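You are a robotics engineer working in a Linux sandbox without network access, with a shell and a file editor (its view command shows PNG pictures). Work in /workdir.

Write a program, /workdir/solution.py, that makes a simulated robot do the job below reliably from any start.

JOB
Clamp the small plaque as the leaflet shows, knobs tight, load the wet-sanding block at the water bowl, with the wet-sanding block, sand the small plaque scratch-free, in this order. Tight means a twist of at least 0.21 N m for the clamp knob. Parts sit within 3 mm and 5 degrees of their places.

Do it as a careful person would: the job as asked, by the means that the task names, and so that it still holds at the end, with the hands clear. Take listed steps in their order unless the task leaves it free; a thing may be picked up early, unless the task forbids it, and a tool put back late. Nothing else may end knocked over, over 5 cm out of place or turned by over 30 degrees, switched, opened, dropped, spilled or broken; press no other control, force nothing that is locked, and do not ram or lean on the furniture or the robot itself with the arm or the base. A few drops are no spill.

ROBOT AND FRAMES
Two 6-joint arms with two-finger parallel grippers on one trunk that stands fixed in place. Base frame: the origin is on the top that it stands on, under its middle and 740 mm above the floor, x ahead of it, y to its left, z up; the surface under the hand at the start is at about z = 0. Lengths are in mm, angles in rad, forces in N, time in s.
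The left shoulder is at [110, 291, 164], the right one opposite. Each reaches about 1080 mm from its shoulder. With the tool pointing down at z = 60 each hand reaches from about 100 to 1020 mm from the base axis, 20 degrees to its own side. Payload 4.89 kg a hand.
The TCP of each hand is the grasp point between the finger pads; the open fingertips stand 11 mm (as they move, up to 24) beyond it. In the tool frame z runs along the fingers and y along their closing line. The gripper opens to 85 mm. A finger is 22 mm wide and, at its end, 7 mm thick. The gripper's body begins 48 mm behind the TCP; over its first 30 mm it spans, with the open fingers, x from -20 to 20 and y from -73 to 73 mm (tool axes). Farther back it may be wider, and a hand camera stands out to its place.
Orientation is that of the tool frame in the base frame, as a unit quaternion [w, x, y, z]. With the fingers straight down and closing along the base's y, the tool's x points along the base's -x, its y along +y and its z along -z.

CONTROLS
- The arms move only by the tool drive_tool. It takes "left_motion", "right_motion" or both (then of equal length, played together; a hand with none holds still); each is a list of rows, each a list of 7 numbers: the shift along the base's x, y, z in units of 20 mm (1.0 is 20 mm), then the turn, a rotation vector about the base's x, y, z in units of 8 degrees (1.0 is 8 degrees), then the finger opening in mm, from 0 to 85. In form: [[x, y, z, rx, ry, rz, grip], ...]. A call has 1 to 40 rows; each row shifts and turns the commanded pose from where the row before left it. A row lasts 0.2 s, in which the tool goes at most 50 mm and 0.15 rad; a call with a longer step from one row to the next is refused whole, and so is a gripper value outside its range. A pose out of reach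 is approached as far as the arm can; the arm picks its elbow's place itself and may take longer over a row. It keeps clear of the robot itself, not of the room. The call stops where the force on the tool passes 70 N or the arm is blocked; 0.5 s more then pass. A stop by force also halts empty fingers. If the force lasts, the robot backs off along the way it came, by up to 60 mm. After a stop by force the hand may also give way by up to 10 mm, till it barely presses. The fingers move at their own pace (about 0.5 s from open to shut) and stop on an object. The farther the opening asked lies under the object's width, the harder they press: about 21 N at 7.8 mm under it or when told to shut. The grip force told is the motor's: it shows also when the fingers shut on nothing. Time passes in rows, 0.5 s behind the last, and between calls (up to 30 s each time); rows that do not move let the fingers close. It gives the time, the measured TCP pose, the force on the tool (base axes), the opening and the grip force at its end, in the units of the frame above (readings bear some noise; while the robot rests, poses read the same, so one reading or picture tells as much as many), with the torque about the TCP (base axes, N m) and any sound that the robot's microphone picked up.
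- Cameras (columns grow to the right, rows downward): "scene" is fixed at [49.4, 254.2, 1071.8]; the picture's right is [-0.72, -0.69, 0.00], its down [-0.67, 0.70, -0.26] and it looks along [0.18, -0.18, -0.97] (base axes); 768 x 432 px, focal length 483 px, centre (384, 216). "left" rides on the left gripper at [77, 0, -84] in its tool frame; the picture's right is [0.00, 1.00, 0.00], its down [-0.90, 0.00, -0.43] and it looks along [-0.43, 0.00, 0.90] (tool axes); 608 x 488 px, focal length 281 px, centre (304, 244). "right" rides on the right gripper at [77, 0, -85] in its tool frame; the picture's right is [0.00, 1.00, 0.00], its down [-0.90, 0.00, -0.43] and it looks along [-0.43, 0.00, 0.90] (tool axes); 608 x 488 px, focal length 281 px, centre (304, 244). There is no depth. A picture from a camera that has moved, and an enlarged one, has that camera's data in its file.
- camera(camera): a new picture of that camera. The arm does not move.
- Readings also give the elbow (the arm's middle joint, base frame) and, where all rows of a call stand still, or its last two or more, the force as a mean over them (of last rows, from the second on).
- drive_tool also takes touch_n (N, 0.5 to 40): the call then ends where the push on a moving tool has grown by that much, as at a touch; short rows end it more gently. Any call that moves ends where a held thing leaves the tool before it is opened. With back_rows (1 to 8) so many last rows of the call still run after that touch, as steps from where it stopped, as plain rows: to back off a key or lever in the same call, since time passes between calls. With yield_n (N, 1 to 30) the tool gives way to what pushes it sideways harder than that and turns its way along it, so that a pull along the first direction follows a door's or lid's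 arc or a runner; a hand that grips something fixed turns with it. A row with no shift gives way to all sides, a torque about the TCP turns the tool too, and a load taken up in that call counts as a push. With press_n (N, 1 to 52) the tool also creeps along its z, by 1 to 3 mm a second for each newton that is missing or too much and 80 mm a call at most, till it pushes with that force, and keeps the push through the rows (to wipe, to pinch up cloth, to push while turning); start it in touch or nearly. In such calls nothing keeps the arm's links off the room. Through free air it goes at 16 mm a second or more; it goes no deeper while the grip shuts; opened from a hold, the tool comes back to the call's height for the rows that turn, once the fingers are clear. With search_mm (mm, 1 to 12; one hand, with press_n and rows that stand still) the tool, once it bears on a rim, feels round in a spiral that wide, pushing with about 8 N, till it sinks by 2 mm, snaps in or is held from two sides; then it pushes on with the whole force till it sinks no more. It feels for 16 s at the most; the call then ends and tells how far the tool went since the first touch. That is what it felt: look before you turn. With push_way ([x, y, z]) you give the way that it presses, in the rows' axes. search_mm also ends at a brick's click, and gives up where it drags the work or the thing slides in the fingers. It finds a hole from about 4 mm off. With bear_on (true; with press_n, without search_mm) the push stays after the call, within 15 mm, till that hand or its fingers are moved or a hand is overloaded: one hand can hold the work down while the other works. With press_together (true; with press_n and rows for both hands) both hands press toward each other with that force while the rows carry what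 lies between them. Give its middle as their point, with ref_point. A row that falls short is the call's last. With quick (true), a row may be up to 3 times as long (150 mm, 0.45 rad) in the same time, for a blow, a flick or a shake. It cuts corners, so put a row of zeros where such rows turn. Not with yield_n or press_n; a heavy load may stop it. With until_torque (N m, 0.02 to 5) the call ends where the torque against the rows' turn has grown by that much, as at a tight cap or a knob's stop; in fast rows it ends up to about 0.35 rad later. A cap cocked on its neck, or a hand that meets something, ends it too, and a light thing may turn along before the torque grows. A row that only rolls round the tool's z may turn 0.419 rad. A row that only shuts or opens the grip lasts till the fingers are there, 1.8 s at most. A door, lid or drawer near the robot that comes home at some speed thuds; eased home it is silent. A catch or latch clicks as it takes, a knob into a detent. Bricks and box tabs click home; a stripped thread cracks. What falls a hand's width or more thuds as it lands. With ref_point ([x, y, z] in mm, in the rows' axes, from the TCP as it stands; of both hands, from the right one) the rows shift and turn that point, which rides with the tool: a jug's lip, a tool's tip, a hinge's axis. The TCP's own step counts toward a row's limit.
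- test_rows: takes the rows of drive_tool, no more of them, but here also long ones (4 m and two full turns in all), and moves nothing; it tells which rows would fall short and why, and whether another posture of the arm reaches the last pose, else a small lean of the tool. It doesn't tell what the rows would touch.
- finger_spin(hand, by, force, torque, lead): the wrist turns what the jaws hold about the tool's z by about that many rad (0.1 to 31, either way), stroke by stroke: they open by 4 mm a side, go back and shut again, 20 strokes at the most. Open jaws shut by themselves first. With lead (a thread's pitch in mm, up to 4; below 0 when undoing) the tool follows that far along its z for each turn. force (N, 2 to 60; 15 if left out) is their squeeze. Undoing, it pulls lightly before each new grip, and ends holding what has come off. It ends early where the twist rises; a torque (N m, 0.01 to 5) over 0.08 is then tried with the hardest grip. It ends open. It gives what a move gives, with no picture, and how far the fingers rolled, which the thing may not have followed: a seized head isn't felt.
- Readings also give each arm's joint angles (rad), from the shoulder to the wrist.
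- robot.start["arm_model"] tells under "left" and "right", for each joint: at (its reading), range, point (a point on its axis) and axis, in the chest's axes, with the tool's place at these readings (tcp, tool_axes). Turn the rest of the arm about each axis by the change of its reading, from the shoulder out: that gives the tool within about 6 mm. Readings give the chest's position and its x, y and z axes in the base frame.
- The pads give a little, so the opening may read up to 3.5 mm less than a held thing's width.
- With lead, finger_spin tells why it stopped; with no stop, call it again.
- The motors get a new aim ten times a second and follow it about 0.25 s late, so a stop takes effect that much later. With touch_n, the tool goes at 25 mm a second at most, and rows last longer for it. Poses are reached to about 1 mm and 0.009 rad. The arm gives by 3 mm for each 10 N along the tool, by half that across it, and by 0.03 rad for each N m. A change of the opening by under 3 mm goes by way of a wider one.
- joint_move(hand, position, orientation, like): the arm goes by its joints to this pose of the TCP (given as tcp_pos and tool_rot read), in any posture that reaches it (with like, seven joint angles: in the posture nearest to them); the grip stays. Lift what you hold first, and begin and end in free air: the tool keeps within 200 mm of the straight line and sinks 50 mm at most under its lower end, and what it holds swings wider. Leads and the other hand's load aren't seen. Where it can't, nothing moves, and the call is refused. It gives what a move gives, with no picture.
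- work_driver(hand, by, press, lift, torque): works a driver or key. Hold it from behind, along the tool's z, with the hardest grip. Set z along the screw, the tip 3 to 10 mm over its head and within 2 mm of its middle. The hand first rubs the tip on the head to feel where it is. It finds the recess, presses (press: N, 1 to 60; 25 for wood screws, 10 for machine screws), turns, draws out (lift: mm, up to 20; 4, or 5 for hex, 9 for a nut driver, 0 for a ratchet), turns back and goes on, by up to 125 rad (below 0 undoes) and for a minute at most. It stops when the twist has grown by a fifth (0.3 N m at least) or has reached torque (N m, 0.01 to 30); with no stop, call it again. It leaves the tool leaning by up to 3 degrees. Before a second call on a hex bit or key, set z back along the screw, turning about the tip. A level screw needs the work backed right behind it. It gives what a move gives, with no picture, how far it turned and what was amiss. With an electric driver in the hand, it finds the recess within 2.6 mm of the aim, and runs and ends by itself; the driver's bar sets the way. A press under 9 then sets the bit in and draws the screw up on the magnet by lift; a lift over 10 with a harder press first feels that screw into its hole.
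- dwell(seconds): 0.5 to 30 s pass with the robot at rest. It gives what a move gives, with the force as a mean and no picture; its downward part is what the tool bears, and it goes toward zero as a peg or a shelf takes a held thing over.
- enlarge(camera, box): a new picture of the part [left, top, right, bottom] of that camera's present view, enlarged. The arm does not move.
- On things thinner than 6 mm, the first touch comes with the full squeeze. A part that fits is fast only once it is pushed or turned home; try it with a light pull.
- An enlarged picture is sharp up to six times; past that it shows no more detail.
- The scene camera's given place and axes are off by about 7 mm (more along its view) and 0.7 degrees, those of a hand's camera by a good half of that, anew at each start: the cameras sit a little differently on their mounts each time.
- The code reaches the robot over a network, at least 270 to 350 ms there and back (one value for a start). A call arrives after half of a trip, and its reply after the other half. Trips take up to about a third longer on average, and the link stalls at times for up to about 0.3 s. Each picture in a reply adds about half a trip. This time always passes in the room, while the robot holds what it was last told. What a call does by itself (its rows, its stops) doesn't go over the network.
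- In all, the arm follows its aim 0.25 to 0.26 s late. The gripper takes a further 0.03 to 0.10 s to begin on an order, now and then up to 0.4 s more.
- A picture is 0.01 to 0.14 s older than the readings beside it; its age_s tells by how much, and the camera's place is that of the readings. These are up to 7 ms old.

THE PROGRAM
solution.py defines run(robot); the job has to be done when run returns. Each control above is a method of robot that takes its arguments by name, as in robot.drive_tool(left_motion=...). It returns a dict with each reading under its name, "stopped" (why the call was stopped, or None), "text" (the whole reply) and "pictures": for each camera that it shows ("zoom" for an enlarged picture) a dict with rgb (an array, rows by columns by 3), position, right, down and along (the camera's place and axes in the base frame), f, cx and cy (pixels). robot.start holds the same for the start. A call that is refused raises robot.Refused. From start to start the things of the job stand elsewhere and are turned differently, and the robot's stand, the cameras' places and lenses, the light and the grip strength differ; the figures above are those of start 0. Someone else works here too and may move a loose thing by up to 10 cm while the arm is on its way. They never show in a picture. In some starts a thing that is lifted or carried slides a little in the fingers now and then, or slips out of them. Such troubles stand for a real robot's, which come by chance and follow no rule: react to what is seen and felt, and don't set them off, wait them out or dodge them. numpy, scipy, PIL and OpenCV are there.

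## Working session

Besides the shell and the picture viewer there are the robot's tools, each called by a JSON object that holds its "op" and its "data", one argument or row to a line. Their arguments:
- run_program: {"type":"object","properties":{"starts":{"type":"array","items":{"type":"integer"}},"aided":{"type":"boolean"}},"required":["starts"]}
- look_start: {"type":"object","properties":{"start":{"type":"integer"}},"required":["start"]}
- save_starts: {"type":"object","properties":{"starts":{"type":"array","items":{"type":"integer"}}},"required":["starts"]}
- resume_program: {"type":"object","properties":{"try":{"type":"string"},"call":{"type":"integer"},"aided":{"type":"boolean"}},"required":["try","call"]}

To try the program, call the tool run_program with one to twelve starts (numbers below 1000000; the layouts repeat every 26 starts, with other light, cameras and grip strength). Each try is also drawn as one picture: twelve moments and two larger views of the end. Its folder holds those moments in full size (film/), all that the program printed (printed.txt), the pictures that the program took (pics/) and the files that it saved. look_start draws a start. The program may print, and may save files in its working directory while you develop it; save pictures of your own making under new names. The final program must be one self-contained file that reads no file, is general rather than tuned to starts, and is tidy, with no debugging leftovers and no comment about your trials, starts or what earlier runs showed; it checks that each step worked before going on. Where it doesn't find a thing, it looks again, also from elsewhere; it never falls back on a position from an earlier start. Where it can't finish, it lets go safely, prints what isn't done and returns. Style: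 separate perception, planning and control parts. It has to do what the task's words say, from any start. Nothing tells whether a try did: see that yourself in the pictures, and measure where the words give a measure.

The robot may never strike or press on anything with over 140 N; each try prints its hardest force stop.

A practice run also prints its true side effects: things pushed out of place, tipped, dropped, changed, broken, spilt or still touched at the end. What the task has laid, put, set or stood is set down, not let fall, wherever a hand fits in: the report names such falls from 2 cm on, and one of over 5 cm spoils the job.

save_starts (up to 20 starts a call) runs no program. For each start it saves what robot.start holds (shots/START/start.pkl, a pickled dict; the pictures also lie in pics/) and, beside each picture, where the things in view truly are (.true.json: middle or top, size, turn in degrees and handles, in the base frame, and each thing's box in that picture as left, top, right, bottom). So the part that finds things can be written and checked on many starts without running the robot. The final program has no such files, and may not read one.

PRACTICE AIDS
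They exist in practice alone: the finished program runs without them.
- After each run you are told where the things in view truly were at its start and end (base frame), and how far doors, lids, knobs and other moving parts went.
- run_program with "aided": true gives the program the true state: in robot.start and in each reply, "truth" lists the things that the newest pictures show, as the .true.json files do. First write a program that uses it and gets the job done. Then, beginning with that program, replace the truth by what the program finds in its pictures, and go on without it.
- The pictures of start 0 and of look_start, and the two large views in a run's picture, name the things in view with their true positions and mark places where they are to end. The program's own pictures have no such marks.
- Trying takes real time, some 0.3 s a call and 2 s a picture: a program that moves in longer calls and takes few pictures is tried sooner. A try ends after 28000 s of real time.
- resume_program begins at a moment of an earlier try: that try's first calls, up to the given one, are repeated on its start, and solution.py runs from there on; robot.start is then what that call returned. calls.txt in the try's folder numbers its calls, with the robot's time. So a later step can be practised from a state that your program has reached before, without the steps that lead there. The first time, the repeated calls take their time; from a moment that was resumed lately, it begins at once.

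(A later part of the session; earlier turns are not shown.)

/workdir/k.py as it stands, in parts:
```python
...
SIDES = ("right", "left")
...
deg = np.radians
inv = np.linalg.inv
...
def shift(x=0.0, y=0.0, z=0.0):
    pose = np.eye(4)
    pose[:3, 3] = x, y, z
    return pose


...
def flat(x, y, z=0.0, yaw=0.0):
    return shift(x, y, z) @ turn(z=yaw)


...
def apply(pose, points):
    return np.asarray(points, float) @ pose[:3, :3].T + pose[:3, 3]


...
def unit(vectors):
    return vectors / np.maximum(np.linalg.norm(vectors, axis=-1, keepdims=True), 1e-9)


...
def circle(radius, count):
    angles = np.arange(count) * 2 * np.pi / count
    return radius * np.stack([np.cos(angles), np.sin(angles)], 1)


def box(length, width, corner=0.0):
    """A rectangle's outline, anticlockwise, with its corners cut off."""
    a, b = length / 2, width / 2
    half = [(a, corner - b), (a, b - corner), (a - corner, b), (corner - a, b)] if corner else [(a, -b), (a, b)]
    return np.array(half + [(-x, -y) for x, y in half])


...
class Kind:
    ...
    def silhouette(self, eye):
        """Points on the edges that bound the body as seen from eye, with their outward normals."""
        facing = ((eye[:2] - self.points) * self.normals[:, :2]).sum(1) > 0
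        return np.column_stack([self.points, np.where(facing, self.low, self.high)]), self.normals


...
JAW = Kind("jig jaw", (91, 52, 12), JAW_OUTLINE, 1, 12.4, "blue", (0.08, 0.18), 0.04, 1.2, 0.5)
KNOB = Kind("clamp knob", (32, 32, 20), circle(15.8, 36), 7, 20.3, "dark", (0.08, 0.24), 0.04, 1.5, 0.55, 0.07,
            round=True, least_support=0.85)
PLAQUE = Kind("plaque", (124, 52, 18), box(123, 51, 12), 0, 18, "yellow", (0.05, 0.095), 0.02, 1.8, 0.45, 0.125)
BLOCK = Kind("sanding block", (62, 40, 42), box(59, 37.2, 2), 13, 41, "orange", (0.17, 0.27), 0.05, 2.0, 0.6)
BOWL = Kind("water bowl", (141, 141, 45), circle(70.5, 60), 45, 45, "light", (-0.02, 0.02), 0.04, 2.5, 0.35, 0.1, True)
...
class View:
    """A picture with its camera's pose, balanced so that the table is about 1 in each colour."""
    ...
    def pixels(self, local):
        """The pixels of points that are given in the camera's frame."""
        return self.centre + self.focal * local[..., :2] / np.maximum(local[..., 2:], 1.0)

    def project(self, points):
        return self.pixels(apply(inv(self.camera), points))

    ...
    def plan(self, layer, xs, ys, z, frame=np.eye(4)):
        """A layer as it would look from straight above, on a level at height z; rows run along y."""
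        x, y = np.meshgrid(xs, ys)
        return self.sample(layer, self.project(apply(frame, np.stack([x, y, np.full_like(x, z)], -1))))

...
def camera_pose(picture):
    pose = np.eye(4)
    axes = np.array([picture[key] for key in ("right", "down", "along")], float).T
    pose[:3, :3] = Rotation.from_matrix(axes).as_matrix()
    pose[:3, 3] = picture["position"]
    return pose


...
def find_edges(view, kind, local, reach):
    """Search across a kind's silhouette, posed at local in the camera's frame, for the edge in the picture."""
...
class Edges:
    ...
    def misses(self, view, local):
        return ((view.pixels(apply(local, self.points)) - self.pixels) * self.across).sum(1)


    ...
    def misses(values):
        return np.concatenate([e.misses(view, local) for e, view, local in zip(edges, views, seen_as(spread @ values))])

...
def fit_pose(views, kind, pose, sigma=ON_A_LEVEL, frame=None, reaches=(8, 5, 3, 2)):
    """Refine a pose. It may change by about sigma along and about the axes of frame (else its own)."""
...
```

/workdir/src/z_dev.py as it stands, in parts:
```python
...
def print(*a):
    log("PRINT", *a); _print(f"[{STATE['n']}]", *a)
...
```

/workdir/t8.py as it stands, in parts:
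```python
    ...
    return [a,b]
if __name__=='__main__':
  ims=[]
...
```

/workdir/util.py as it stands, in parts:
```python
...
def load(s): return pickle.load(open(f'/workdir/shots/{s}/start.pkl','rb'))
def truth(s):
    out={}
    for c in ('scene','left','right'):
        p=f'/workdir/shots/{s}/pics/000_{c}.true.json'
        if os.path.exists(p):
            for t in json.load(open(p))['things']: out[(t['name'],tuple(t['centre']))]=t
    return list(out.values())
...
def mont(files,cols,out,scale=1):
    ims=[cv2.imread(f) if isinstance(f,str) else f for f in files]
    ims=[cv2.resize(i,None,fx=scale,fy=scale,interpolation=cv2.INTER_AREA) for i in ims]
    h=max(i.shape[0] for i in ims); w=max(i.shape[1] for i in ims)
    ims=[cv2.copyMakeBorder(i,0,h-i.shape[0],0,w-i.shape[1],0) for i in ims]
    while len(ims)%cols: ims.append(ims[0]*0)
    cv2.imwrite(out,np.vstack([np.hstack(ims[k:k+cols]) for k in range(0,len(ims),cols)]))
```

```bash
cd /workdir; for s in 0 1; do grep -h "fit \|calib\|spin\|finge" runs/018_start$s/log.txt | cut -c1-200 | head -38; echo; done
```

```text
  calib 6 [ 0.4 -3.4 -8.4] [-1.2  4.9  2.8] (295.3,104.8,0.0|90.1|0.0,0.0) 1.00 1.00
  calib 6 [-1.3 -1.  -0.6] [-8.6  4.4  1.6] (296.3,104.6,0.0|90.1|0.0,0.0) 1.00 1.00
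>> persist fit the first jaw 
  fit confirm jig jaw (122.3,92.3,0.0|0.1|0.0,0.0) -> (121.0,95.9,0.0|0.0|0.0,0.0) seen 1.00 sup 1.00 true [120.0, 96.0, 6.0] 0.0 0 mid [121.   95.9   6. ]
  fit confirm jig jaw (121.0,95.9,0.0|0.0|0.0,0.0) -> (122.1,95.9,0.0|0.1|0.0,0.0) seen 1.00 sup 0.95 true [120.0, 96.0, 6.0] 0.0 0 mid [122.1  95.9   6. ]
  fit check_hold jig jaw (296.0,199.4,71.9|90.0|-0.0,-0.0) -> (296.0,198.5,71.1|89.8|-0.1,0.0) seen 0.75 sup 1.00 true [295.0, 199.0, 78.0] 90.0 0 mid [296.  198.5  77.1]
  fit verify jig jaw (295.6,201.2,16.0|90.1|0.0,0.0) -> (296.5,201.1,14.4|90.0|-0.0,1.8) seen 1.00 sup 1.00 true [295.0, 201.0, 22.0] 90.0 0 mid [296.5 201.3  20.4]
>> persist fit the second jaw 
  fit confirm jig jaw (183.1,-156.2,0.0|68.3|0.0,0.0) -> (185.7,-153.5,0.0|68.3|0.0,0.0) seen 1.00 sup 1.00 true [185.0, -153.0, 6.0] 68.0 0 mid [ 185.7 -153.5    6. ]
  fit confirm jig jaw (185.7,-153.5,0.0|68.3|0.0,0.0) -> (185.9,-153.5,0.0|68.2|0.0,0.0) seen 1.00 sup 0.99 true [185.0, -153.0, 6.0] 68.0 0 mid [ 185.9 -153.5    6. ]
  fit check_hold jig jaw (296.4,9.2,72.1|-89.5|0.3,-0.4) -> (296.2,8.5,71.8|-89.3|0.1,-0.3) seen 0.73 sup 0.93 true [295.0, 9.0, 78.0] -90.0 0 mid [296.2   8.6  77.8]
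  fit verify jig jaw (296.0,8.2,16.0|-89.9|0.0,0.0) -> (296.6,8.3,14.6|-89.9|0.9,1.5) seen 1.00 sup 1.00 true [295.0, 9.0, 22.0] -90.0 0 mid [296.5   8.1  20.6]
  fit confirm clamp knob (280.5,-120.8,0.0|5.7|0.0,0.0) -> (282.5,-118.7,0.0|12.6|0.0,0.0) seen 1.00 sup 1.00 true [281.0, -119.0, 10.0] 140.0 0 mid [ 282.5 -118.7   10. ]
  fit confirm clamp knob (282.5,-118.7,0.0|5.7|0.0,0.0) -> (281.9,-118.6,0.0|8.2|0.0,0.0) seen 1.00 sup 0.92 true [281.0, -119.0, 10.0] 140.0 0 mid [ 281.9 -118.6   10. ]
  fit check_hold clamp knob (294.8,227.8,68.8|0.2|0.1,-0.2) -> (295.4,227.3,68.5|0.2|-0.2,-0.9) seen 0.61 sup 1.00 true [294.0, 227.0, 79.0] 134.0 1 mid [295.3 227.4  78.5]
146 t309 finge r 0 {'hand': 'right', 'by': 31, 'force': 15, 'torque': 0.3, 'lead': 1.25} (295.0,229.1,63.6|-90.2|-0.4,0.2) f [0.0, 0.3, 1.2] w 44.9 fingers rolled: 16.755 | strokes: 6
147 t369 finge r 0 {'hand': 'right', 'by': 31, 'force': 15, 'torque': 0.3, 'lead': 1.25} (295.1,229.8,61.9|-90.1|-0.6,0.3) f [0.3, -0.6, -0.8] w 44.9 fingers rolled: 15.708 | strokes: 6
148 t405 finge r 0 {'hand': 'right', 'by': 31, 'force': 15, 'torque': 0.3, 'lead': 1.25} (294.7,229.1,62.1|-1.1|0.2,0.3) f [-0.1, -0.4, 0.9] w 44.9 fingers rolled: 5.672 | strokes: 4 | stopped: the tw
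  fit verify clamp knob (295.6,228.7,28.0|0.1|0.0,0.0) -> (295.4,228.3,31.2|0.9|-2.4,-4.2) seen 1.00 sup 0.89 true [295.0, 229.0, 38.0] 111.0 0 mid [294.6 228.7  41.2]
  fit confirm clamp knob (376.7,-135.5,0.0|0.2|0.0,0.0) -> (379.6,-135.3,0.0|1.6|0.0,0.0) seen 1.00 sup 1.00 true [378.0, -134.0, 10.0] 137.0 0 mid [ 379.6 -135.3   10. ]
  fit confirm clamp knob (379.6,-135.3,0.0|0.2|0.0,0.0) -> (379.6,-135.3,0.0|5.0|0.0,0.0) seen 1.00 sup 0.97 true [378.0, -134.0, 10.0] 137.0 0 mid [ 379.6 -135.3   10. ]
  fit check_hold clamp knob (298.5,-21.8,72.9|0.2|-0.3,-0.2) -> (297.2,-19.1,72.4|0.2|0.8,0.4) seen 0.64 sup 1.00 true [296.0, -19.0, 83.0] 138.0 1 mid [297.3 -19.2  82.4]
181 t518 finge r 0 {'hand': 'right', 'by': 31, 'force': 15, 'torque': 0.3, 'lead': 1.25} (295.0,-19.3,65.0|-110.9|-0.1,0.8) f [0.4, -1.1, 0.4] w 44.9 fingers rolled: 19.722 | strokes: 7
182 t579 finge r 0 {'hand': 'right', 'by': 31, 'force': 15, 'torque': 0.3, 'lead': 1.25} (294.4,-19.9,63.8|-111.5|1.1,0.5) f [-0.8, -0.5, 0.0] w 44.9 fingers rolled: 15.708 | strokes: 6
183 t604 finge r 0 {'hand': 'right', 'by': 31, 'force': 15, 'torque': 0.3, 'lead': 1.25} (294.7,-19.0,63.1|-53.6|1.0,-0.8) f [1.0, 0.3, -0.7] w 44.9 fingers rolled: 2.601 | strokes: 3 | stopped: the t
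  fit verify clamp knob (296.0,-19.3,28.0|0.1|0.0,0.0) -> (296.3,-19.2,29.3|0.1|-3.6,-2.3) seen 1.00 sup 1.00 true [295.0, -19.0, 38.0] 103.0 0 mid [295.9 -18.6  39.3]
  fit confirm plaque (280.7,329.2,0.0|43.4|0.0,0.0) -> (282.9,330.7,0.0|43.9|0.0,0.0) seen 1.00 sup 1.00 true [282.0, 331.0, 9.0] 44.0 0 mid [282.9 330.7   9. ]
  fit confirm plaque (282.9,330.7,0.0|43.9|0.0,0.0) -> (284.0,331.7,0.0|43.8|0.0,0.0) seen 1.00 sup 0.97 true [282.0, 331.0, 9.0] 44.0 0 mid [284.  331.7   9. ]
  fit check_hold plaque (298.3,103.0,74.2|89.8|0.3,0.1) -> (298.5,103.1,75.6|89.8|0.2,1.3) seen 0.55 sup 1.00 true [297.0, 103.0, 83.0] 90.0 1 mid [298.5 103.3  84.5]
  fit check_hold plaque (299.4,104.7,72.6|91.9|-0.0,1.3) -> (299.5,102.7,73.3|91.8|-0.1,6.2) seen 0.60 sup 0.96 true [298.0, 104.0, 81.0] 92.0 6 mid [299.4 103.7  82.2]
  fit verify plaque (295.8,104.7,16.4|90.1|0.0,0.0) -> (297.0,104.2,19.2|89.9|0.8,4.7) seen 1.00 sup 1.00 true [296.0, 105.0, 25.0] 90.0 0 mid [297.1 104.9  28.2]
  fit confirm sanding block (411.9,215.2,0.0|159.1|0.0,0.0) -> (406.2,215.2,0.0|158.9|0.0,0.0) seen 0.81 sup 1.00 true [406.0, 215.0, 21.0] 159.0 0 mid [406.2 215.2  21. ]
  fit confirm sanding block (406.2,215.2,0.0|158.9|0.0,0.0) -> (405.8,216.4,0.0|158.9|0.0,0.0) seen 0.29 sup 1.00 true [406.0, 215.0, 21.0] 159.0 0 mid [405.8 216.4  21. ]
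  fit confirm sanding block (406.9,214.4,0.0|158.7|0.0,0.0) -> (406.0,215.2,0.0|158.9|0.0,0.0) seen 0.77 sup 1.00 true [406.0, 215.0, 21.0] 159.0 0 mid [406.  215.2  21. ]
  fit confirm sanding block (406.0,215.2,0.0|158.9|0.0,0.0) -> (405.8,216.3,0.0|159.2|0.0,0.0) seen 0.29 sup 1.00 true [406.0, 215.0, 21.0] 159.0 0 mid [405.8 216.3  21. ]
  fit confirm sanding block (406.8,214.7,0.0|158.7|0.0,0.0) -> (405.8,215.3,0.0|158.9|0.0,0.0) seen 0.77 sup 1.00 true [406.0, 215.0, 21.0] 159.0 0 mid [405.8 215.3  21. ]
  fit confirm sanding block (405.8,215.3,0.0|158.9|0.0,0.0) -> (406.0,216.1,0.0|159.0|0.0,0.0) seen 0.29 sup 1.00 true [406.0, 215.0, 21.0] 159.0 0 mid [406.  216.1  21. ]
  fit confirm sanding block (407.1,214.8,0.0|158.9|0.0,0.0) -> (406.0,215.3,0.0|158.8|0.0,0.0) seen 0.77 sup 1.00 true [406.0, 215.0, 21.0] 159.0 0 mid [406.  215.3  21. ]

  calib 6 [ 4.7 -3.   5.9] [-0.3  4.8 -0.8] (295.2,105.2,0.0|90.0|0.0,0.0) 1.00 1.00
  calib 6 [-3.1 -2.7 -8.5] [-3.8 -2.7  8.1] (295.1,106.2,0.0|89.7|0.0,0.0) 1.00 1.00
>> persist fit the first jaw 
  fit confirm jig jaw (140.4,-29.8,0.0|-46.4|0.0,0.0) -> (143.4,-33.5,0.0|-46.8|0.0,0.0) seen 1.00 sup 0.99 true [143.0, -35.0, 6.0] -47.0 0 mid [143.4 -33.5   6. ]
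  fit confirm jig jaw (143.4,-33.5,0.0|-46.8|0.0,0.0) -> (151.6,-23.6,0.0|147.5|0.0,0.0) seen 0.84 sup 0.04 true [122.0, 38.0, 6.0] -52.0 0 mid [151.6 -23.6   6. ]
  fit confirm jig jaw (122.5,40.9,0.0|-52.6|0.0,0.0) -> (121.8,39.6,0.0|-52.5|0.0,0.0) seen 1.00 sup 1.00 true [122.0, 38.0, 6.0] -52.0 0 mid [121.8  39.6   6. ]
  fit confirm jig jaw (121.8,39.6,0.0|-52.5|0.0,0.0) -> (122.4,39.3,0.0|-52.7|0.0,0.0) seen 1.00 sup 0.93 true [122.0, 38.0, 6.0] -52.0 0 mid [122.4  39.3   6. ]
  fit check_hold jig jaw (297.0,203.1,71.0|89.8|0.1,-0.0) -> (296.0,202.8,71.2|89.9|0.1,-0.2) seen 0.73 sup 1.00 true [297.0, 202.0, 77.0] 90.0 0 mid [296.  202.8  77.2]
  fit verify jig jaw (295.4,202.2,16.0|89.9|0.0,0.0) -> (295.0,202.3,14.4|89.0|-1.3,1.1) seen 1.00 sup 1.00 true [295.0, 201.0, 22.0] 89.0 0 mid [294.8 202.4  20.4]
>> persist fit the second jaw 
  fit confirm jig jaw (250.5,-108.6,0.0|-98.0|0.0,0.0) -> (245.2,-112.6,0.0|-98.3|0.0,0.0) seen 1.00 sup 1.00 true [245.0, -113.0, 6.0] -98.0 0 mid [ 245.2 -112.6    6. ]
  fit confirm jig jaw (245.2,-112.6,0.0|-98.3|0.0,0.0) -> (244.8,-112.2,0.0|-98.1|0.0,0.0) seen 0.79 sup 0.98 true [245.0, -113.0, 6.0] -98.0 0 mid [ 244.8 -112.2    6. ]
  fit check_hold jig jaw (295.3,10.1,69.6|-90.5|0.2,0.3) -> (294.9,9.0,71.3|-90.4|0.2,0.8) seen 0.33 sup 1.00 true [295.0, 8.0, 76.0] -91.0 0 mid [294.9   8.9  77.3]
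  fit verify jig jaw (295.0,9.2,16.0|-90.1|0.0,0.0) -> (294.6,11.3,12.9|-91.1|0.1,0.2) seen 1.00 sup 0.96 true [295.0, 9.0, 22.0] -91.0 0 mid [294.6  11.2  18.9]
  fit confirm clamp knob (414.2,111.5,0.0|2.5|0.0,0.0) -> (409.9,110.8,0.0|-5.1|0.0,0.0) seen 1.00 sup 1.00 true [410.0, 110.0, 10.0] -168.0 0 mid [409.9 110.8  10. ]
  fit confirm clamp knob (409.9,110.8,0.0|2.5|0.0,0.0) -> (410.1,110.5,0.0|-1.1|0.0,0.0) seen 1.00 sup 0.94 true [410.0, 110.0, 10.0] -168.0 0 mid [410.1 110.5  10. ]
  fit check_hold clamp knob (293.8,229.5,69.5|0.3|0.1,-0.2) -> (293.4,230.4,70.0|0.2|0.2,-0.2) seen 0.61 sup 1.00 true [294.0, 229.0, 80.0] -170.0 1 mid [293.4 230.4  80. ]
147 t314 finge r 0 {'hand': 'right', 'by': 31, 'force': 15, 'torque': 0.3, 'lead': 1.25} (294.9,229.1,65.0|-89.9|0.4,0.2) f [0.2, 0.7, 0.1] w 47.1 fingers rolled: 17.279 | strokes: 7
148 t376 finge r 0 {'hand': 'right', 'by': 31, 'force': 15, 'torque': 0.3, 'lead': 1.25} (294.9,229.2,62.1|-90.3|0.5,0.2) f [-0.3, -0.2, 0.1] w 44.9 fingers rolled: 15.708 | strokes: 6
149 t411 finge r 0 {'hand': 'right', 'by': 31, 'force': 15, 'torque': 0.3, 'lead': 1.25} (295.4,229.2,61.8|10.7|-0.3,-0.4) f [0.7, 0.0, 0.5] w 44.9 fingers rolled: 5.219 | strokes: 4 | stopped: the tw
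  fit verify clamp knob (295.4,229.7,28.0|-0.1|0.0,0.0) -> (294.5,229.6,28.4|-0.2|-2.0,-1.9) seen 1.00 sup 1.00 true [295.0, 229.0, 38.0] 168.0 0 mid [294.1 229.9  38.4]
  fit confirm clamp knob (315.7,-114.9,0.0|2.2|0.0,0.0) -> (310.0,-118.2,0.0|5.1|0.0,0.0) seen 1.00 sup 1.00 true [310.0, -119.0, 10.0] 1.0 0 mid [ 310.  -118.2   10. ]
  fit confirm clamp knob (310.0,-118.2,0.0|2.2|0.0,0.0) -> (310.1,-117.9,0.0|5.4|0.0,0.0) seen 1.00 sup 0.92 true [310.0, -119.0, 10.0] 1.0 0 mid [ 310.1 -117.9   10. ]
  fit check_hold clamp knob (294.0,-19.4,72.0|0.1|-0.0,0.1) -> (295.5,-19.2,71.8|0.1|-0.8,-1.3) seen 0.61 sup 1.00 true [295.0, -20.0, 82.0] -3.0 1 mid [295.3 -19.1  81.8]
183 t518 finge r 0 {'hand': 'right', 'by': 31, 'force': 15, 'torque': 0.3, 'lead': 1.25} (295.0,-19.0,63.9|-110.6|0.1,-0.8) f [0.3, -0.6, 1.0] w 44.8 fingers rolled: 17.104 | strokes: 6
184 t579 finge r 0 {'hand': 'right', 'by': 31, 'force': 15, 'torque': 0.3, 'lead': 1.25} (295.2,-19.0,60.6|-110.4|0.2,-0.4) f [0.6, 0.2, -0.4] w 44.8 fingers rolled: 15.708 | strokes: 6
185 t613 finge r 0 {'hand': 'right', 'by': 31, 'force': 15, 'torque': 0.3, 'lead': 1.25} (295.5,-19.0,59.5|-8.1|-0.6,0.3) f [0.6, -0.3, -0.3] w 44.8 fingers rolled: 5.219 | strokes: 4 | stopped: the t
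  fit verify clamp knob (294.9,-18.3,28.0|-0.1|0.0,0.0) -> (294.6,-18.3,28.5|0.4|-3.2,-0.1) seen 1.00 sup 1.00 true [295.0, -19.0, 38.0] -31.0 0 mid [294.5 -17.8  38.5]
  fit confirm plaque (282.9,329.1,0.0|-2.9|0.0,0.0) -> (282.2,324.5,0.0|-3.5|0.0,0.0) seen 1.00 sup 0.79 true [282.0, 322.0, 9.0] 177.0 0 mid [282.2 324.5   9. ]
  fit confirm plaque (282.2,324.5,0.0|-3.5|0.0,0.0) -> (283.9,324.6,0.0|-2.0|0.0,0.0) seen 0.95 sup 0.63 true [282.0, 322.0, 9.0] 177.0 0 mid [283.9 324.6   9. ]
  fit confirm plaque (283.8,324.0,0.0|-1.9|0.0,0.0) -> (282.0,323.5,0.0|-3.2|0.0,0.0) seen 1.00 sup 0.45 true [282.0, 322.0, 9.0] 177.0 0 mid [282.  323.5   9. ]
  fit confirm plaque (283.5,324.5,0.0|-1.9|0.0,0.0) -> (281.8,323.7,0.0|-3.1|0.0,0.0) seen 1.00 sup 0.48 true [282.0, 322.0, 9.0] 177.0 0 mid [281.8 323.7   9. ]
  fit confirm plaque (283.5,323.9,0.0|-1.9|0.0,0.0) -> (282.0,323.5,0.0|-3.2|0.0,0.0) seen 1.00 sup 0.51 true [282.0, 322.0, 9.0] 177.0 0 mid [282.  323.5   9. ]
  fit confirm plaque (283.6,324.1,0.0|-1.9|0.0,0.0) -> (282.0,323.6,0.0|-3.2|0.0,0.0) seen 1.00 sup 0.47 true [282.0, 322.0, 9.0] 177.0 0 mid [282.  323.6   9. ]
  fit confirm plaque (282.6,322.8,0.0|-2.9|0.0,0.0) -> (281.9,323.6,0.0|-3.2|0.0,0.0) seen 1.00 sup 0.50 true [282.0, 322.0, 9.0] 177.0 0 mid [281.9 323.6   9. ]
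  fit confirm plaque (283.7,324.6,0.0|-2.0|0.0,0.0) -> (282.0,323.5,0.0|-3.1|0.0,0.0) seen 1.00 sup 0.48 true [282.0, 322.0, 9.0] 177.0 0 mid [282.  323.5   9. ]
```

```bash
cd /workdir; cat > dv.py <<'E'
from k import *
import pickle,glob,sys
from util import mont
np.set_printoptions(precision=2,suppress=True,linewidth=200)
def views(run): return pickle.load(open(f'/workdir/runs/{run}/views.pkl','rb'))
def rgb(w): return cv2.imdecode(w['png'],1)[...,::-1]
def mk(w):
    v=View({**w['pic'],'rgb':rgb(w)},w['camera']); h,wd=v.hidden.shape
    v.hidden=np.unpackbits(w['hidden'])[:h*wd].reshape(h,wd).copy(); return v
KINDS={k.name.split()[-1]:k for k in (JAW,KNOB,PLAQUE,BLOCK,BOWL)}
def truths(w,kind):
    out=[]
    for t in w['truth'] or []:
        if t['name'].split()[-1]==kind.name.split()[-1]:
            out.append(flat(*t['centre'],deg(t.get('yaw',0)))@shift(z=-{JAW:6,KNOB:10,PLAQUE:9,BLOCK:21,BOWL:22}[kind]))
    return out
def draw(w,items=(),mask=True,layer=None,rng=None):
    v=mk(w); im=rgb(w)[...,::-1].copy()
    if layer:
        L=v.layers[layer]; im=cv2.cvtColor((np.clip((L-rng[0])/(rng[1]-rng[0]),0,1)*255).astype('uint8'),cv2.COLOR_GRAY2BGR)
    if mask:
        c,_=cv2.findContours(v.hidden,cv2.RETR_LIST,cv2.CHAIN_APPROX_NONE); cv2.drawContours(im,c,-1,(0,0,255),1)
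    for kind,pose in items:
        for p in v.project(apply(pose,kind.silhouette(apply(inv(pose),v.camera[:3,3]))[0])): 
            if np.abs(p).max()<2000: cv2.circle(im,(int(round(p[0])),int(round(p[1]))),1,(0,255,0),-1)
    cv2.putText(im,f"{w['n']} {w['by']}",(5,18),0,.6,(0,255,255),2)
    return im
E
python - <<'E'
from dv import *
V=views('018_start1'); W=[w for w in V if w['by']=='confirm' and w['n']>180][:3]
V0=views('018_start0'); W0=[w for w in V0 if w['by']=='confirm' and 215<w['n']<230][-1:]
ims=[draw(w,[(PLAQUE,p) for p in truths(w,PLAQUE)]) for w in W]+[draw(w,[],False,'yellow',(-.02,.3)) for w in W[1:]]+[draw(w,[(BLOCK,p) for p in truths(w,BLOCK)]) for w in W0]
mont(ims,3,'v/a.png',.9)
E
```

```text
(no output)
```

View /workdir/v/a.png

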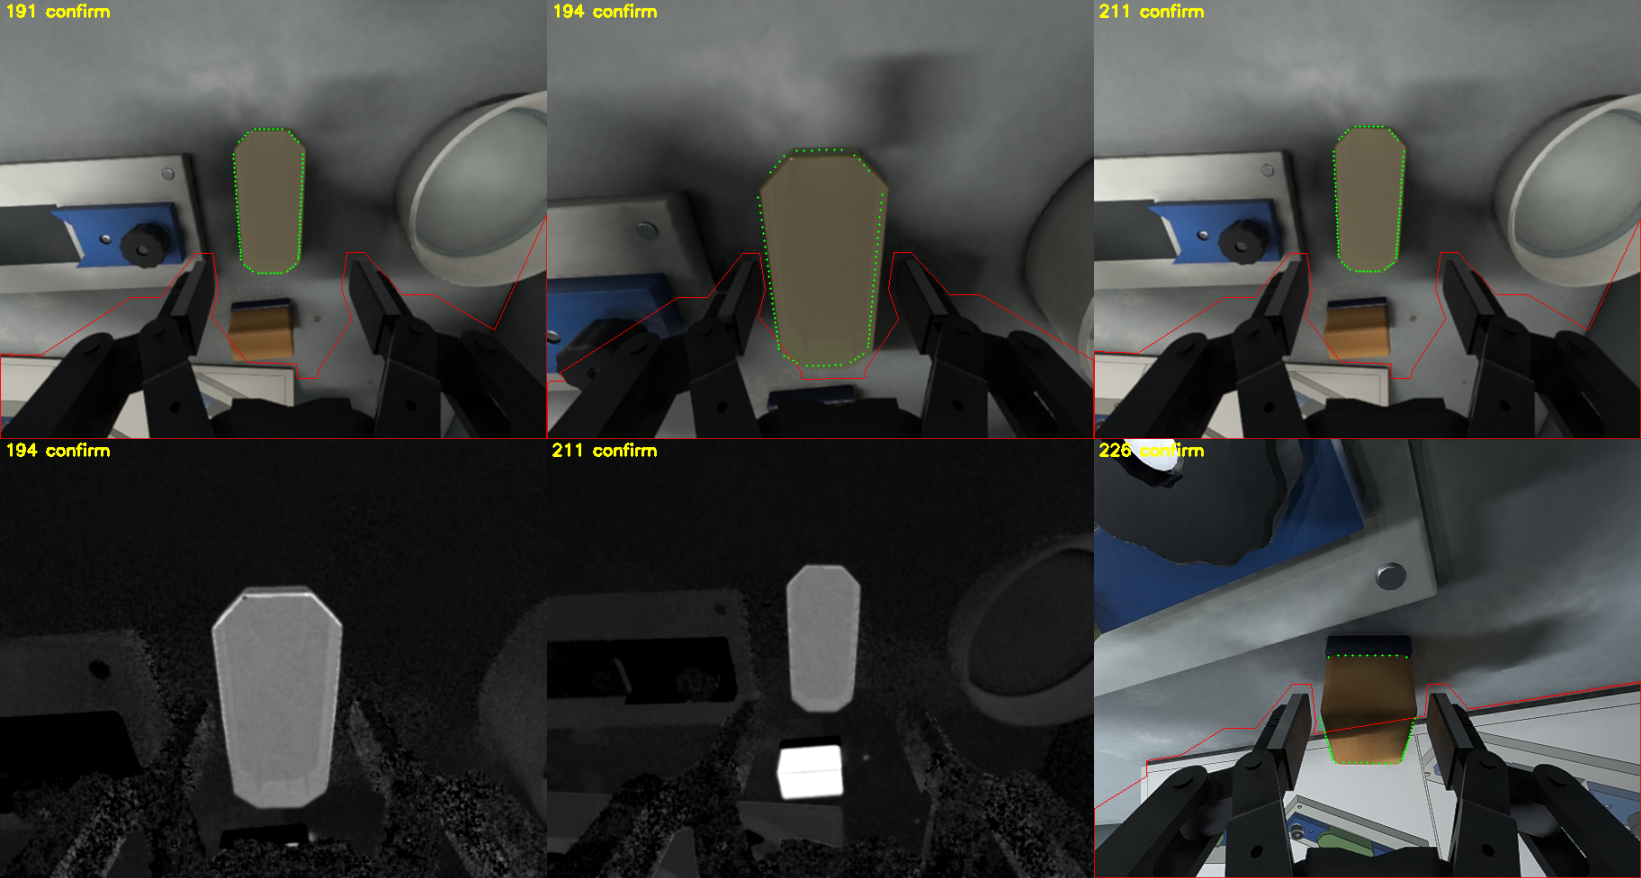

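```bash
cd /workdir; python - <<'E'
from util import *
import collections
D=collections.defaultdict(dict)
for s in range(26):
    for t in truth(s): D[t['name']][s]=tuple(t.get('size',()))
for n,d in D.items():
    c=collections.defaultdict(list)
    for s,v in d.items(): c[v].append(s)
    print(n,dict(c))
E
grep -n "insert" -A16 runs/018_start0/log.txt | sed -n '/plaque/,$p' | head -5; awk '/persist lay the plaque/,/persist wet/' runs/018_start0/log.txt | grep -v camera | tail -28 | cut -c1-250
```

```text
small plaque {(124.0, 52.0, 18.0): [0, 1, 2, 3, 4, 5, 7, 8, 9, 10, 11, 12, 13, 14, 15, 16, 17, 18, 19, 20, 21, 22, 23, 24, 25]}
jig jaw {(91.0, 52.0, 12.0): [0, 1, 2, 3, 4, 5, 6, 7, 8, 9, 10, 11, 12, 13, 14, 15, 16, 17, 18, 19, 20, 21, 22, 23, 24, 25]}
clamp knob {(32.0, 32.0, 20.0): [0, 1, 2, 3, 4, 5, 6, 7, 8, 9, 10, 11, 12, 13, 14, 15, 16, 17, 18, 19, 20, 21, 22, 23, 24, 25]}
wet-sanding block {(62.0, 40.0, 42.0): [0, 1, 2, 3, 4, 5, 6, 7, 8, 9, 10, 11, 12, 13, 14, 15, 16, 17, 18, 19, 20, 21, 22, 23, 24, 25]}
water bowl {(140.0, 136.0, 45.0): [0, 1, 2, 3, 4, 5, 6, 7, 8, 9, 10, 11, 12, 13, 14, 15, 16, 17, 18, 19, 20, 21, 22, 23, 24, 25]}
sanding leaflet {(420.0, 193.0, 265.0): [0, 1, 2, 3, 4, 5, 6, 7, 8, 9, 10, 12, 14, 15, 16, 17, 18, 19, 20, 21, 22, 23, 25]}
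orange t-shirt {(): [2, 3, 5, 6, 7, 8, 10, 11, 12, 13, 14, 16, 19, 20, 21, 22, 23, 24, 25]}
229-  fit check_hold plaque (299.4,104.7,72.6|91.9|-0.0,1.3) -> (299.5,102.7,73.3|91.8|-0.1,6.2) seen 0.60 sup 0.96 true [298.0, 104.0, 81.0] 92.0 6 mid [299.4 103.7  82.2]
230-210 t648 drive r 4  (295.5,104.3,57.6|90.5|0.2,-6.1) f [-0.1, -0.2, -2.5] w 52.2 
231-211 t649 drive r 1  (295.5,104.2,57.1|89.9|0.2,-6.0) f [-0.5, 0.3, -0.8] w 52.2 
232-212 t651 drive r 11 {'touch_n': 3} (295.5,104.2,51.8|89.9|0.1,-5.9) f [-0.5, -0.6, 0.2] w 52.2 stopped in row 4 (right hand): the force on the tool changed by as much as was asked
233-213 t654 drive r 3 {'press_n': 8, 'search_mm': 4} (295.6,105.1,45.5|89.8|0.3,-4.8) f [0.3, 0.7, -1.6] w 52.2 the right tool went since the first touch: [0.1, 0.5, -5.4] | stopped in row 3 (right hand): it sank and bears again, or is held from two sides
192 t620 drive r 18 {'touch_n': 6} (282.0,330.8,24.9|44.0|0.1,-0.0) f [-0.9, 0.2, 0.0] w 69.9 
  fit confirm plaque (282.9,330.7,0.0|43.9|0.0,0.0) -> (284.0,331.7,0.0|43.8|0.0,0.0) seen 1.00 sup 0.97 true [282.0, 331.0, 9.0] 44.0 0 mid [284.  331.7   9. ]
194 t622 drive r 1  (284.2,331.5,25.1|44.0|0.1,-0.0) f [-0.2, -0.6, -0.9] w 69.9 
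195 t624 drive r 1  (284.4,331.7,24.6|44.0|-0.4,0.0) f [0.0, -0.7, -0.3] w 52.2 
196 t626 drive r 6  (283.5,331.1,95.4|44.0|-0.4,0.0) f [0.2, 0.4, -1.0] w 52.2 
>> bring right 
198 t629 drive r 8  (297.5,104.7,99.1|89.8|0.3,-0.2) f [-0.3, -0.6, -1.0] w 52.2 
  fit check_hold plaque (298.3,103.0,74.2|89.8|0.3,0.1) -> (298.5,103.1,75.6|89.8|0.2,1.3) seen 0.55 sup 1.00 true [297.0, 103.0, 83.0] 90.0 1 mid [298.5 103.3  84.5]
>> insert right    
200 t631 drive r 4  (294.0,105.0,56.2|90.2|-0.1,-1.1) f [0.5, 0.1, -1.4] w 52.2 
201 t632 drive r 1  (295.6,104.6,56.9|90.2|-0.1,-1.1) f [0.0, 0.6, -1.1] w 52.2 
202 t633 drive r 1  (294.8,104.1,58.2|90.2|-0.1,-1.1) f [0.4, -0.7, -0.7] w 52.2 
203 t634 drive r 1  (296.0,104.5,57.7|89.7|0.2,-1.4) f [0.6, -0.9, -0.1] w 52.2 
204 t635 drive r 1  (295.6,104.8,57.4|90.3|-0.2,-1.0) f [0.9, -0.3, 0.0] w 52.2 
205 t637 drive r 11 {'touch_n': 3} (296.3,103.8,53.5|90.2|-0.2,-1.0) f [-0.4, 0.6, -1.8] w 52.2 stopped in row 3 (right hand): the force on the tool changed by as much as was asked
206 t640 drive r 3 {'press_n': 8, 'search_mm': 3} (296.0,104.6,46.6|90.2|0.0,0.3) f [-0.7, 0.6, 0.2] w 52.2 the right tool went since the first touch: [-0.2, 0.3, -5.2] | stopped in row 3 (right hand): it sank and bears again, or is held from two sid
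207 t644 drive r 3 {'press_n': 8, 'search_mm': 3} (298.2,106.3,46.3|91.9|0.0,0.2) f [-1.3, -0.7, 0.0] w 52.2 the right tool went since the first touch: [2.0, 1.8, -0.2] | stopped in row 3 (right hand): it sank and bears again, or is held from two sid
208 t646 drive r 5  (298.2,106.6,95.4|91.8|0.0,0.2) f [-0.5, 0.1, -2.2] w 52.2 
  fit check_hold plaque (299.4,104.7,72.6|91.9|-0.0,1.3) -> (299.5,102.7,73.3|91.8|-0.1,6.2) seen 0.60 sup 0.96 true [298.0, 104.0, 81.0] 92.0 6 mid [299.4 103.7  82.2]
210 t648 drive r 4  (295.5,104.3,57.6|90.5|0.2,-6.1) f [-0.1, -0.2, -2.5] w 52.2 
211 t649 drive r 1  (295.5,104.2,57.1|89.9|0.2,-6.0) f [-0.5, 0.3, -0.8] w 52.2 
212 t651 drive r 11 {'touch_n': 3} (295.5,104.2,51.8|89.9|0.1,-5.9) f [-0.5, -0.6, 0.2] w 52.2 stopped in row 4 (right hand): the force on the tool changed by as much as was asked
213 t654 drive r 3 {'press_n': 8, 'search_mm': 4} (295.6,105.1,45.5|89.8|0.3,-4.8) f [0.3, 0.7, -1.6] w 52.2 the right tool went since the first touch: [0.1, 0.5, -5.4] | stopped in row 3 (right hand): it sank and bears again, or is held from two sid
214 t658 drive r 3 {'press_n': 8, 'search_mm': 4} (295.7,105.4,39.5|90.1|-0.0,-7.0) f [-0.2, 0.7, 1.4] w 52.2 the right tool went since the first touch: [0.1, 0.3, -6.0] | stopped in row 3 (right hand): it sank and bears again, or is held from two si
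215 t659 drive r 1  (295.7,105.3,39.5|90.1|-0.0,-7.0) f [-0.5, -0.2, 0.5] w 70.3 
216 t661 drive r 8  (295.4,104.8,128.9|90.1|-0.0,-7.0) f [-0.2, 1.1, -0.3] w 70.3 
  fit verify plaque (295.8,104.7,16.4|90.1|0.0,0.0) -> (297.0,104.2,19.2|89.9|0.8,4.7) seen 1.00 sup 1.00 true [296.0, 105.0, 25.0] 90.0 0 mid [297.1 104.9  28.2]
>> persist wet the block and sand the plaque 
```

```bash
cd /workdir; cat > shape.py <<'E'
from dv import *
from scipy.optimize import least_squares
import k
def fitshape(runs,kind,make,p0,by=('confirm',)):
    groups=[]
    for r in runs:
        G={}
        for w in views(r):
            if w['by'] in by and not w['held']:
                for p in truths(w,kind):
                    if np.linalg.norm(p[:2,3]-w['tool'][:2,3])<70: G.setdefault(tuple(p[:3,3]),(p,[]))[1].append(mk(w))
        groups+=[(r,p,vs[:3]) for p,vs in G.values()]
    par=np.array(p0,float); poses=[p for _,p,_ in groups]
    for it in range(4):
        K=make(par)
        poses=[fit_pose(vs,K,p,reaches=(4,3)).pose for (_,_,vs),p in zip(groups,poses)]
        E=[[find_edges(v,K,inv(v.camera)@p,3) for v in vs] for (_,_,vs),p in zip(groups,poses)]
        def res(x):
            K2=make(x[:len(par)]); out=[]
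            for g,((_,_,vs),p,es) in enumerate(zip(groups,poses,E)):
                d=x[len(par)+3*g:][:3]; q=p@flat(d[0],d[1],0,d[2]/50)
                for v,e in zip(vs,es):
                    loc=inv(v.camera)@q
                    # distance of each edge pixel to the new outline's silhouette line
                    idx=[np.argmin(np.linalg.norm(K.points-pt[:2],axis=1)) for pt in e.points]
                    sh=np.array([min((np.array(c) for c in [0]),default=0) for _ in idx])
                    n=K.normals[idx]; 
                    sup2=np.array([seg_off(K,K2,i) for i in idx])
                    pts=e.points+n*sup2[:,None]; pts[:,2]=np.where(e.points[:,2]==K.low,K2.low,K2.high)
                    out.append(((v.pixels(apply(loc,pts))-e.pixels)*e.across).sum(1))
            return np.concatenate(out+[0.3*(x[:len(par)]-p0)])
        def seg_off(K,K2,i):
            j=SEG[i]; n=K.normals[i,:2]; a,b=K2.outline[j],K2.outline[(j+1)%len(K2.outline)]
            n2=unit(np.array([b[1]-a[1],a[0]-b[0]])); return (a-K.points[i])@n2/(n@n2)
        SEG=[j for j,(a,b) in enumerate(zip(K.outline,np.roll(K.outline,-1,0))) for _ in range(max(1,int(np.linalg.norm(b-a)/3.5)))]
        s=least_squares(res,np.r_[par,np.zeros(3*len(groups))],loss='soft_l1',f_scale=.7,max_nfev=8)
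        par=s.x[:len(par)]; print(par,np.median(np.abs(s.fun)).round(2))
    K=make(par)
    for (r,p,vs) in groups:
        f=[fit_pose([v],K,p) for v in vs]
        print(r,[(((inv(p)@x.pose)[:2,3]).round(1).tolist(),round(float(x.support),2)) for x in f])
if __name__=='__main__':
    runs=[os.path.basename(r) for a in sys.argv[2:] for r in sorted(glob.glob(f'runs/{a}_*'))] if (os:=__import__('os')) else 0
    if sys.argv[1]=='plaque': fitshape(runs,PLAQUE,lambda p:replace(PLAQUE,outline=box(*p[:3]),low=p[3],high=p[4]),[124,52,12,0,18])
    if sys.argv[1]=='block': fitshape(runs,BLOCK,lambda p:replace(BLOCK,outline=box(p[0],p[1],2),low=p[2],high=p[3]),[59,37,13,41])
    if sys.argv[1]=='knob': fitshape(runs,KNOB,lambda p:replace(KNOB,outline=circle(p[0],36),low=p[1],high=p[2]),[15.8,7,20])
    if sys.argv[1]=='jaw': fitshape(runs,JAW,lambda p:replace(JAW,outline=np.array([(p[0],-p[1]),(p[0],p[1]),(-p[6],p[1]),(-p[2],p[3]),(-p[2],-p[3]),(-p[6],-p[1])]),low=p[4],high=p[5]),[45.5,26,33.5,13.6,1,12.4,45.5])
E
python shape.py plaque 018; python shape.py jaw 018
```

```text
[127.32  54.13  13.82  22.77  17.08] 0.6
[127.46  54.14  14.    20.16  17.08] 0.52
[127.46  54.14  14.    20.14  17.08] 0.51
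[127.46  54.15  14.    20.12  17.08] 0.51
018_start0 [([0.9, -0.9], 1.0), ([1.4, -1.0], 1.0)]
018_start1 [([0.2, -1.4], 1.0), ([-0.1, -2.1], 1.0), ([-0.1, -1.4], 1.0)]
[44.81 26.   33.54 13.74  0.67 13.22 45.29] 0.33
[44.94 26.   33.37 13.72  0.62 13.26 45.09] 0.32
[44.94 26.   33.39 13.83  0.74 13.26 45.06] 0.33
[44.97 25.99 33.36 13.93  0.79 13.27 45.15] 0.33
018_start0 [([0.8, -0.2], 1.0), ([1.8, -0.1], 1.0)]
018_start0 [([-0.3, -0.9], 1.0), ([-0.5, -1.1], 0.99)]
018_start1 [([-0.9, 1.3], 1.0)]
018_start1 [([-1.5, 0.8], 1.0), ([-0.7, 1.0], 0.95)]
018_start1 [([0.2, 0.2], 1.0), ([-0.1, -0.3], 1.0)]
```

```bash
cd /workdir; python - <<'E'
from dv import *
ims=[]
for r in ('018_start0','018_start1'):
    V=views(r); P=truths(V[2],PLAQUE) or truths(V[3],PLAQUE)
    C=[]
    for w in V:
        for p in truths(w,PLAQUE):
            v=mk(w); c=v.project(p[:3,3]+[0,0,9]); d=np.linalg.norm(v.camera[:3,3]-p[:3,3])
            if 60<c[0]<540 and 40<c[1]<330 and v.hidden[int(c[1]),int(c[0])]==0 and d<420:
                tilt=np.degrees(np.arccos((v.camera[2,3]-p[2,3])/d)); C.append((tilt,w,c,d))
    C.sort(key=lambda a:-a[0])
    for tilt,w,c,d in C[:2]+C[-2:-1]:
        h=int(80*281/d); im=cv2.getRectSubPix(rgb(w)[...,::-1].copy(),(2*h,2*h),tuple(map(float,c)))
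        ims.append(cv2.resize(im,(480,480),interpolation=cv2.INTER_CUBIC))
mont(ims,3,'v/a.png')
E
```

```text
(no output)
```

View /workdir/v/a.png

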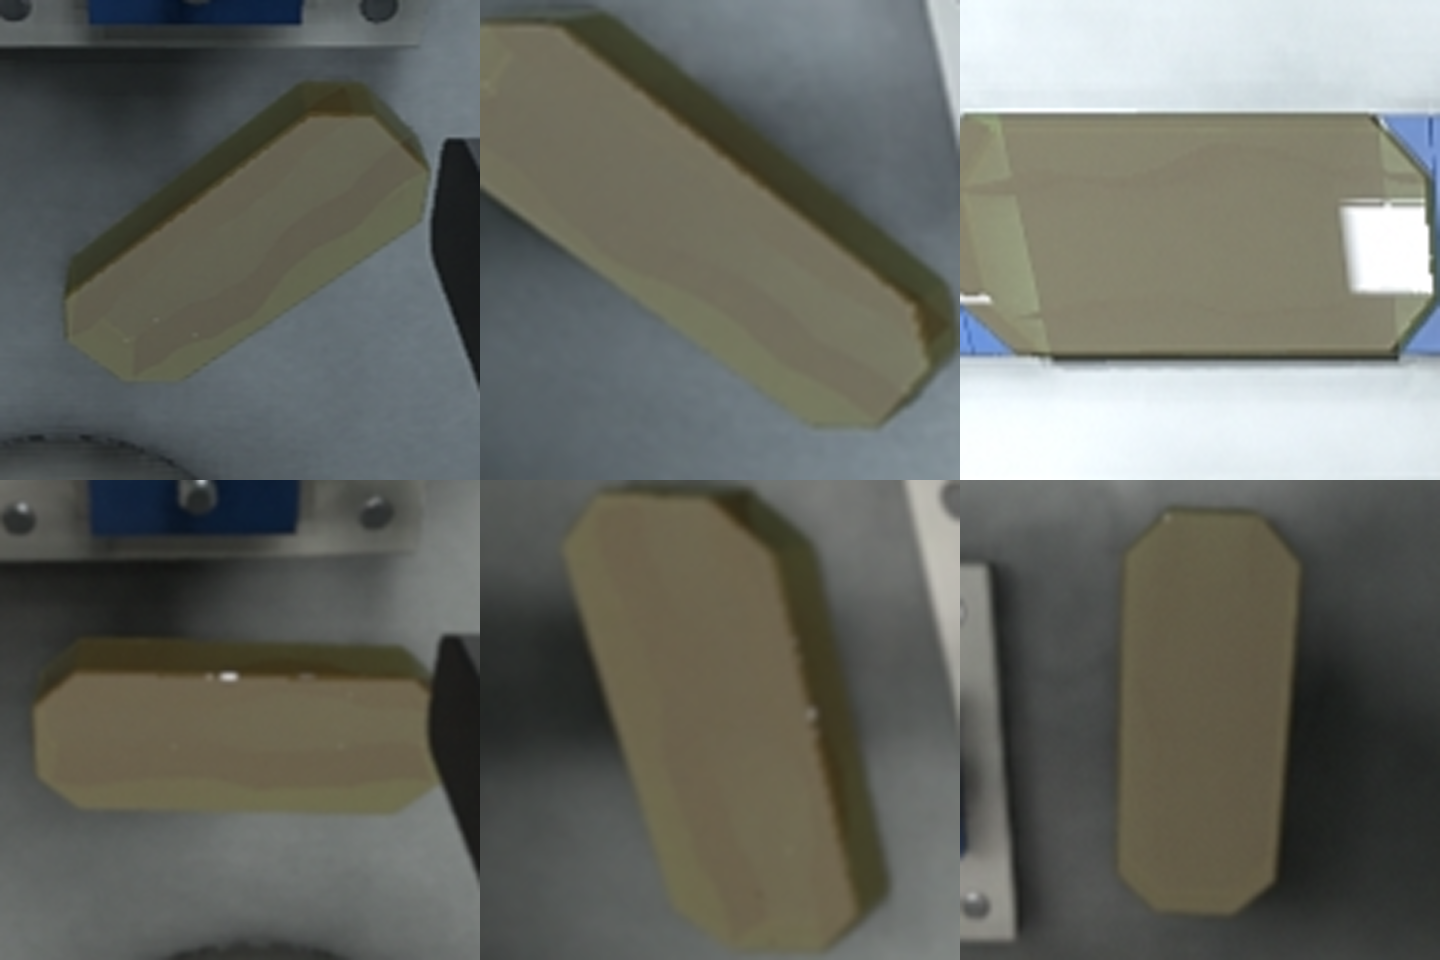

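```bash
cd /workdir; cat >> dv.py <<'E'
_views=views
def views(run):
    V=_views(run)
    for side in SIDES:
        L=[w for w in V if w['side']==side]
        E=[inv(camera_pose(w['pic']))@w['camera'] for w in L]
        for w in L: w['camera']=camera_pose(w['pic'])@E[-1]
    return V
E
python - <<'E'
from dv import *
# residual of each silhouette point in mm (outward positive), split by top/bottom edge and distance
K=replace(PLAQUE,outline=box(124,52,12))
for r in ('018_start0','018_start1'):
    V=views(r); G={}
    for w in V:
        if w['side']!='right' or w['held']: continue
        for p in truths(w,PLAQUE):
            v=mk(w); d=np.linalg.norm(v.camera[:3,3]-p[:3,3])
            if d<520 and p[2,3]<1: G.setdefault(tuple(p[:3,3]),(p,[]))[1].append((v,d,w['n']))
    for p,L in G.values():
        for v,d,n in L[:14]:
            f=fit_pose([v],K,p,reaches=(4,3)); loc=inv(v.camera)@f.pose; e=find_edges(v,K,loc,4)
            if len(e.points)<40: continue
            m=-e.misses(v,loc)*loc[2,3]/v.focal
            top=e.points[:,2]>5; side=np.abs(e.points[:,1])>25.9; end=np.abs(e.points[:,0])>61.9
            g=lambda s: round(float(np.median(m[s])),1) if s.any() else None
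            print(r[-1],n,round(d),(inv(p)@f.pose)[:2,3].round(1),'top side/end/ch',g(top&side),g(top&end),g(top&~side&~end),'low',g(~top&side),g(~top&end),g(~top&~side&~end))
E
```

```text
0 49 313 [2.1 0.4] top side/end/ch None None None low 0.1 0.2 -0.5
0 52 425 [2.1 0.8] top side/end/ch 0.2 -0.1 0.0 low 0.1 None -1.0
0 58 409 [ 1.1 -0.2] top side/end/ch -0.7 -0.2 -0.9 low -0.4 -0.1 -1.5
0 95 278 [ 1.2 -0.3] top side/end/ch -0.7 -0.3 -0.7 low -0.4 -0.3 -0.7
0 150 266 [ 0.9 -0.8] top side/end/ch 0.1 -0.2 -0.8 low 0.1 -0.1 -0.9
1 52 434 [-1.8 -6.3] top side/end/ch 0.0 0.4 -1.1 low 0.1 None -1.2
1 58 412 [-0.7 -4.9] top side/end/ch -0.4 -0.3 -1.0 low -0.1 -0.0 -0.8
1 96 282 [-1.2 -3.1] top side/end/ch -0.3 0.3 -0.3 low -0.5 None -0.8
```

```bash
cd /workdir; python - <<'E'
from dv import *
K=replace(PLAQUE,outline=box(124,52,13))
for r in ('018_start0','018_start1'):
    for w in [w for w in views(r) if w['by']=='confirm' and any(np.linalg.norm(p[:2,3]-w['tool'][:2,3])<40 for p in truths(w,PLAQUE))][:2]:
        v=mk(w); p=truths(w,PLAQUE)[0]; f=fit_pose([v],K,p,reaches=(4,3)); loc=inv(v.camera)@f.pose; e=find_edges(v,K,loc,4)
        m=-e.misses(v,loc)*loc[2,3]/v.focal; side=np.abs(e.points[:,1])>25.9; end=np.abs(e.points[:,0])>61.9
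        print(r,w['n'],v.focal,v.camera[:3,3],np.median(m[side]).round(1),np.median(m[end]).round(1),np.median(m[~side&~end]).round(1))
        ys=np.arange(23,31,.5)
        for s in (1,-1):
            for L in ('yellow','light'): print('  ',L,np.nanmean(v.plan(L,np.arange(-30,30,2.),s*ys,18,f.pose),1))
E
```

```text
018_start0 189 281.2 [227.75 276.19 198.49] 0.7 0.1 0.8
   yellow [ 0.14  0.14  0.14  0.14  0.15  0.15  0.13  0.09  0.04  0.01  0.   -0.   -0.   -0.   -0.   -0.  ]
   light [-0.02 -0.02 -0.03 -0.06 -0.18 -0.42 -0.71 -0.89 -0.92 -0.89 -0.87 -0.85 -0.84 -0.82 -0.8  -0.78]
   yellow [ 0.14  0.14  0.14  0.14  0.14  0.14  0.13  0.09  0.05  0.02  0.   -0.   -0.   -0.   -0.   -0.  ]
   light [ 0.01  0.01  0.01 -0.01 -0.06 -0.19 -0.36 -0.49 -0.54 -0.53 -0.52 -0.51 -0.51 -0.5  -0.5  -0.5 ]
018_start0 193 281.2 [228.08 275.29 109.19] 0.4 -1.2 0.4
   yellow [0.13 0.13 0.13 0.13 0.14 0.15 0.14 0.06 0.01 0.   0.   0.   0.   0.   0.   0.  ]
   light [-0.03 -0.03 -0.03 -0.02 -0.04 -0.27 -0.69 -0.97 -0.97 -0.94 -0.92 -0.89 -0.87 -0.84 -0.77 -0.72]
   yellow [ 0.13  0.13  0.13  0.13  0.14  0.16  0.14  0.08  0.02 -0.   -0.   -0.   -0.   -0.   -0.   -0.  ]
   light [ 0.    0.    0.    0.01  0.   -0.14 -0.4  -0.67 -0.71 -0.69 -0.68 -0.68 -0.66 -0.65 -0.65 -0.46]
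018_start1 191 281.2 [198.77 330.69 205.07] 1.5 0.3 0.9
   yellow [0.14 0.14 0.14 0.14 0.14 0.14 0.14 0.13 0.1  0.06 0.03 0.01 0.   0.   0.   0.  ]
   light [-0.1  -0.1  -0.1  -0.12 -0.16 -0.26 -0.41 -0.59 -0.74 -0.82 -0.84 -0.83 -0.82 -0.81 -0.8  -0.8 ]
   yellow [0.14 0.14 0.14 0.14 0.14 0.15 0.15 0.15 0.13 0.09 0.05 0.03 0.02 0.01 0.01 0.01]
   light [-0.13 -0.12 -0.11 -0.13 -0.19 -0.31 -0.51 -0.75 -0.96 -1.08 -1.12 -1.11 -1.1  -1.1  -1.09 -1.09]
018_start1 194 281.2 [199.13 326.73 116.25] 1.3 -0.0 2.1
   yellow [0.14 0.14 0.14 0.14 0.14 0.14 0.15 0.16 0.15 0.1  0.04 0.01 0.01 0.01 0.01 0.01]
   light [ 0.02  0.01  0.01  0.01  0.01  0.   -0.06 -0.24 -0.52 -0.75 -0.84 -0.84 -0.84 -0.85 -0.82 -0.74]
   yellow [0.15 0.14 0.14 0.14 0.14 0.15 0.16 0.16 0.11 0.04 0.02 0.01 0.01 0.01 0.01 0.01]
   light [-0.01 -0.01 -0.01 -0.01 -0.04 -0.15 -0.43 -0.82 -1.1  -1.17 -1.17 -1.17 -1.17 -1.17 -1.18 -1.16]
```

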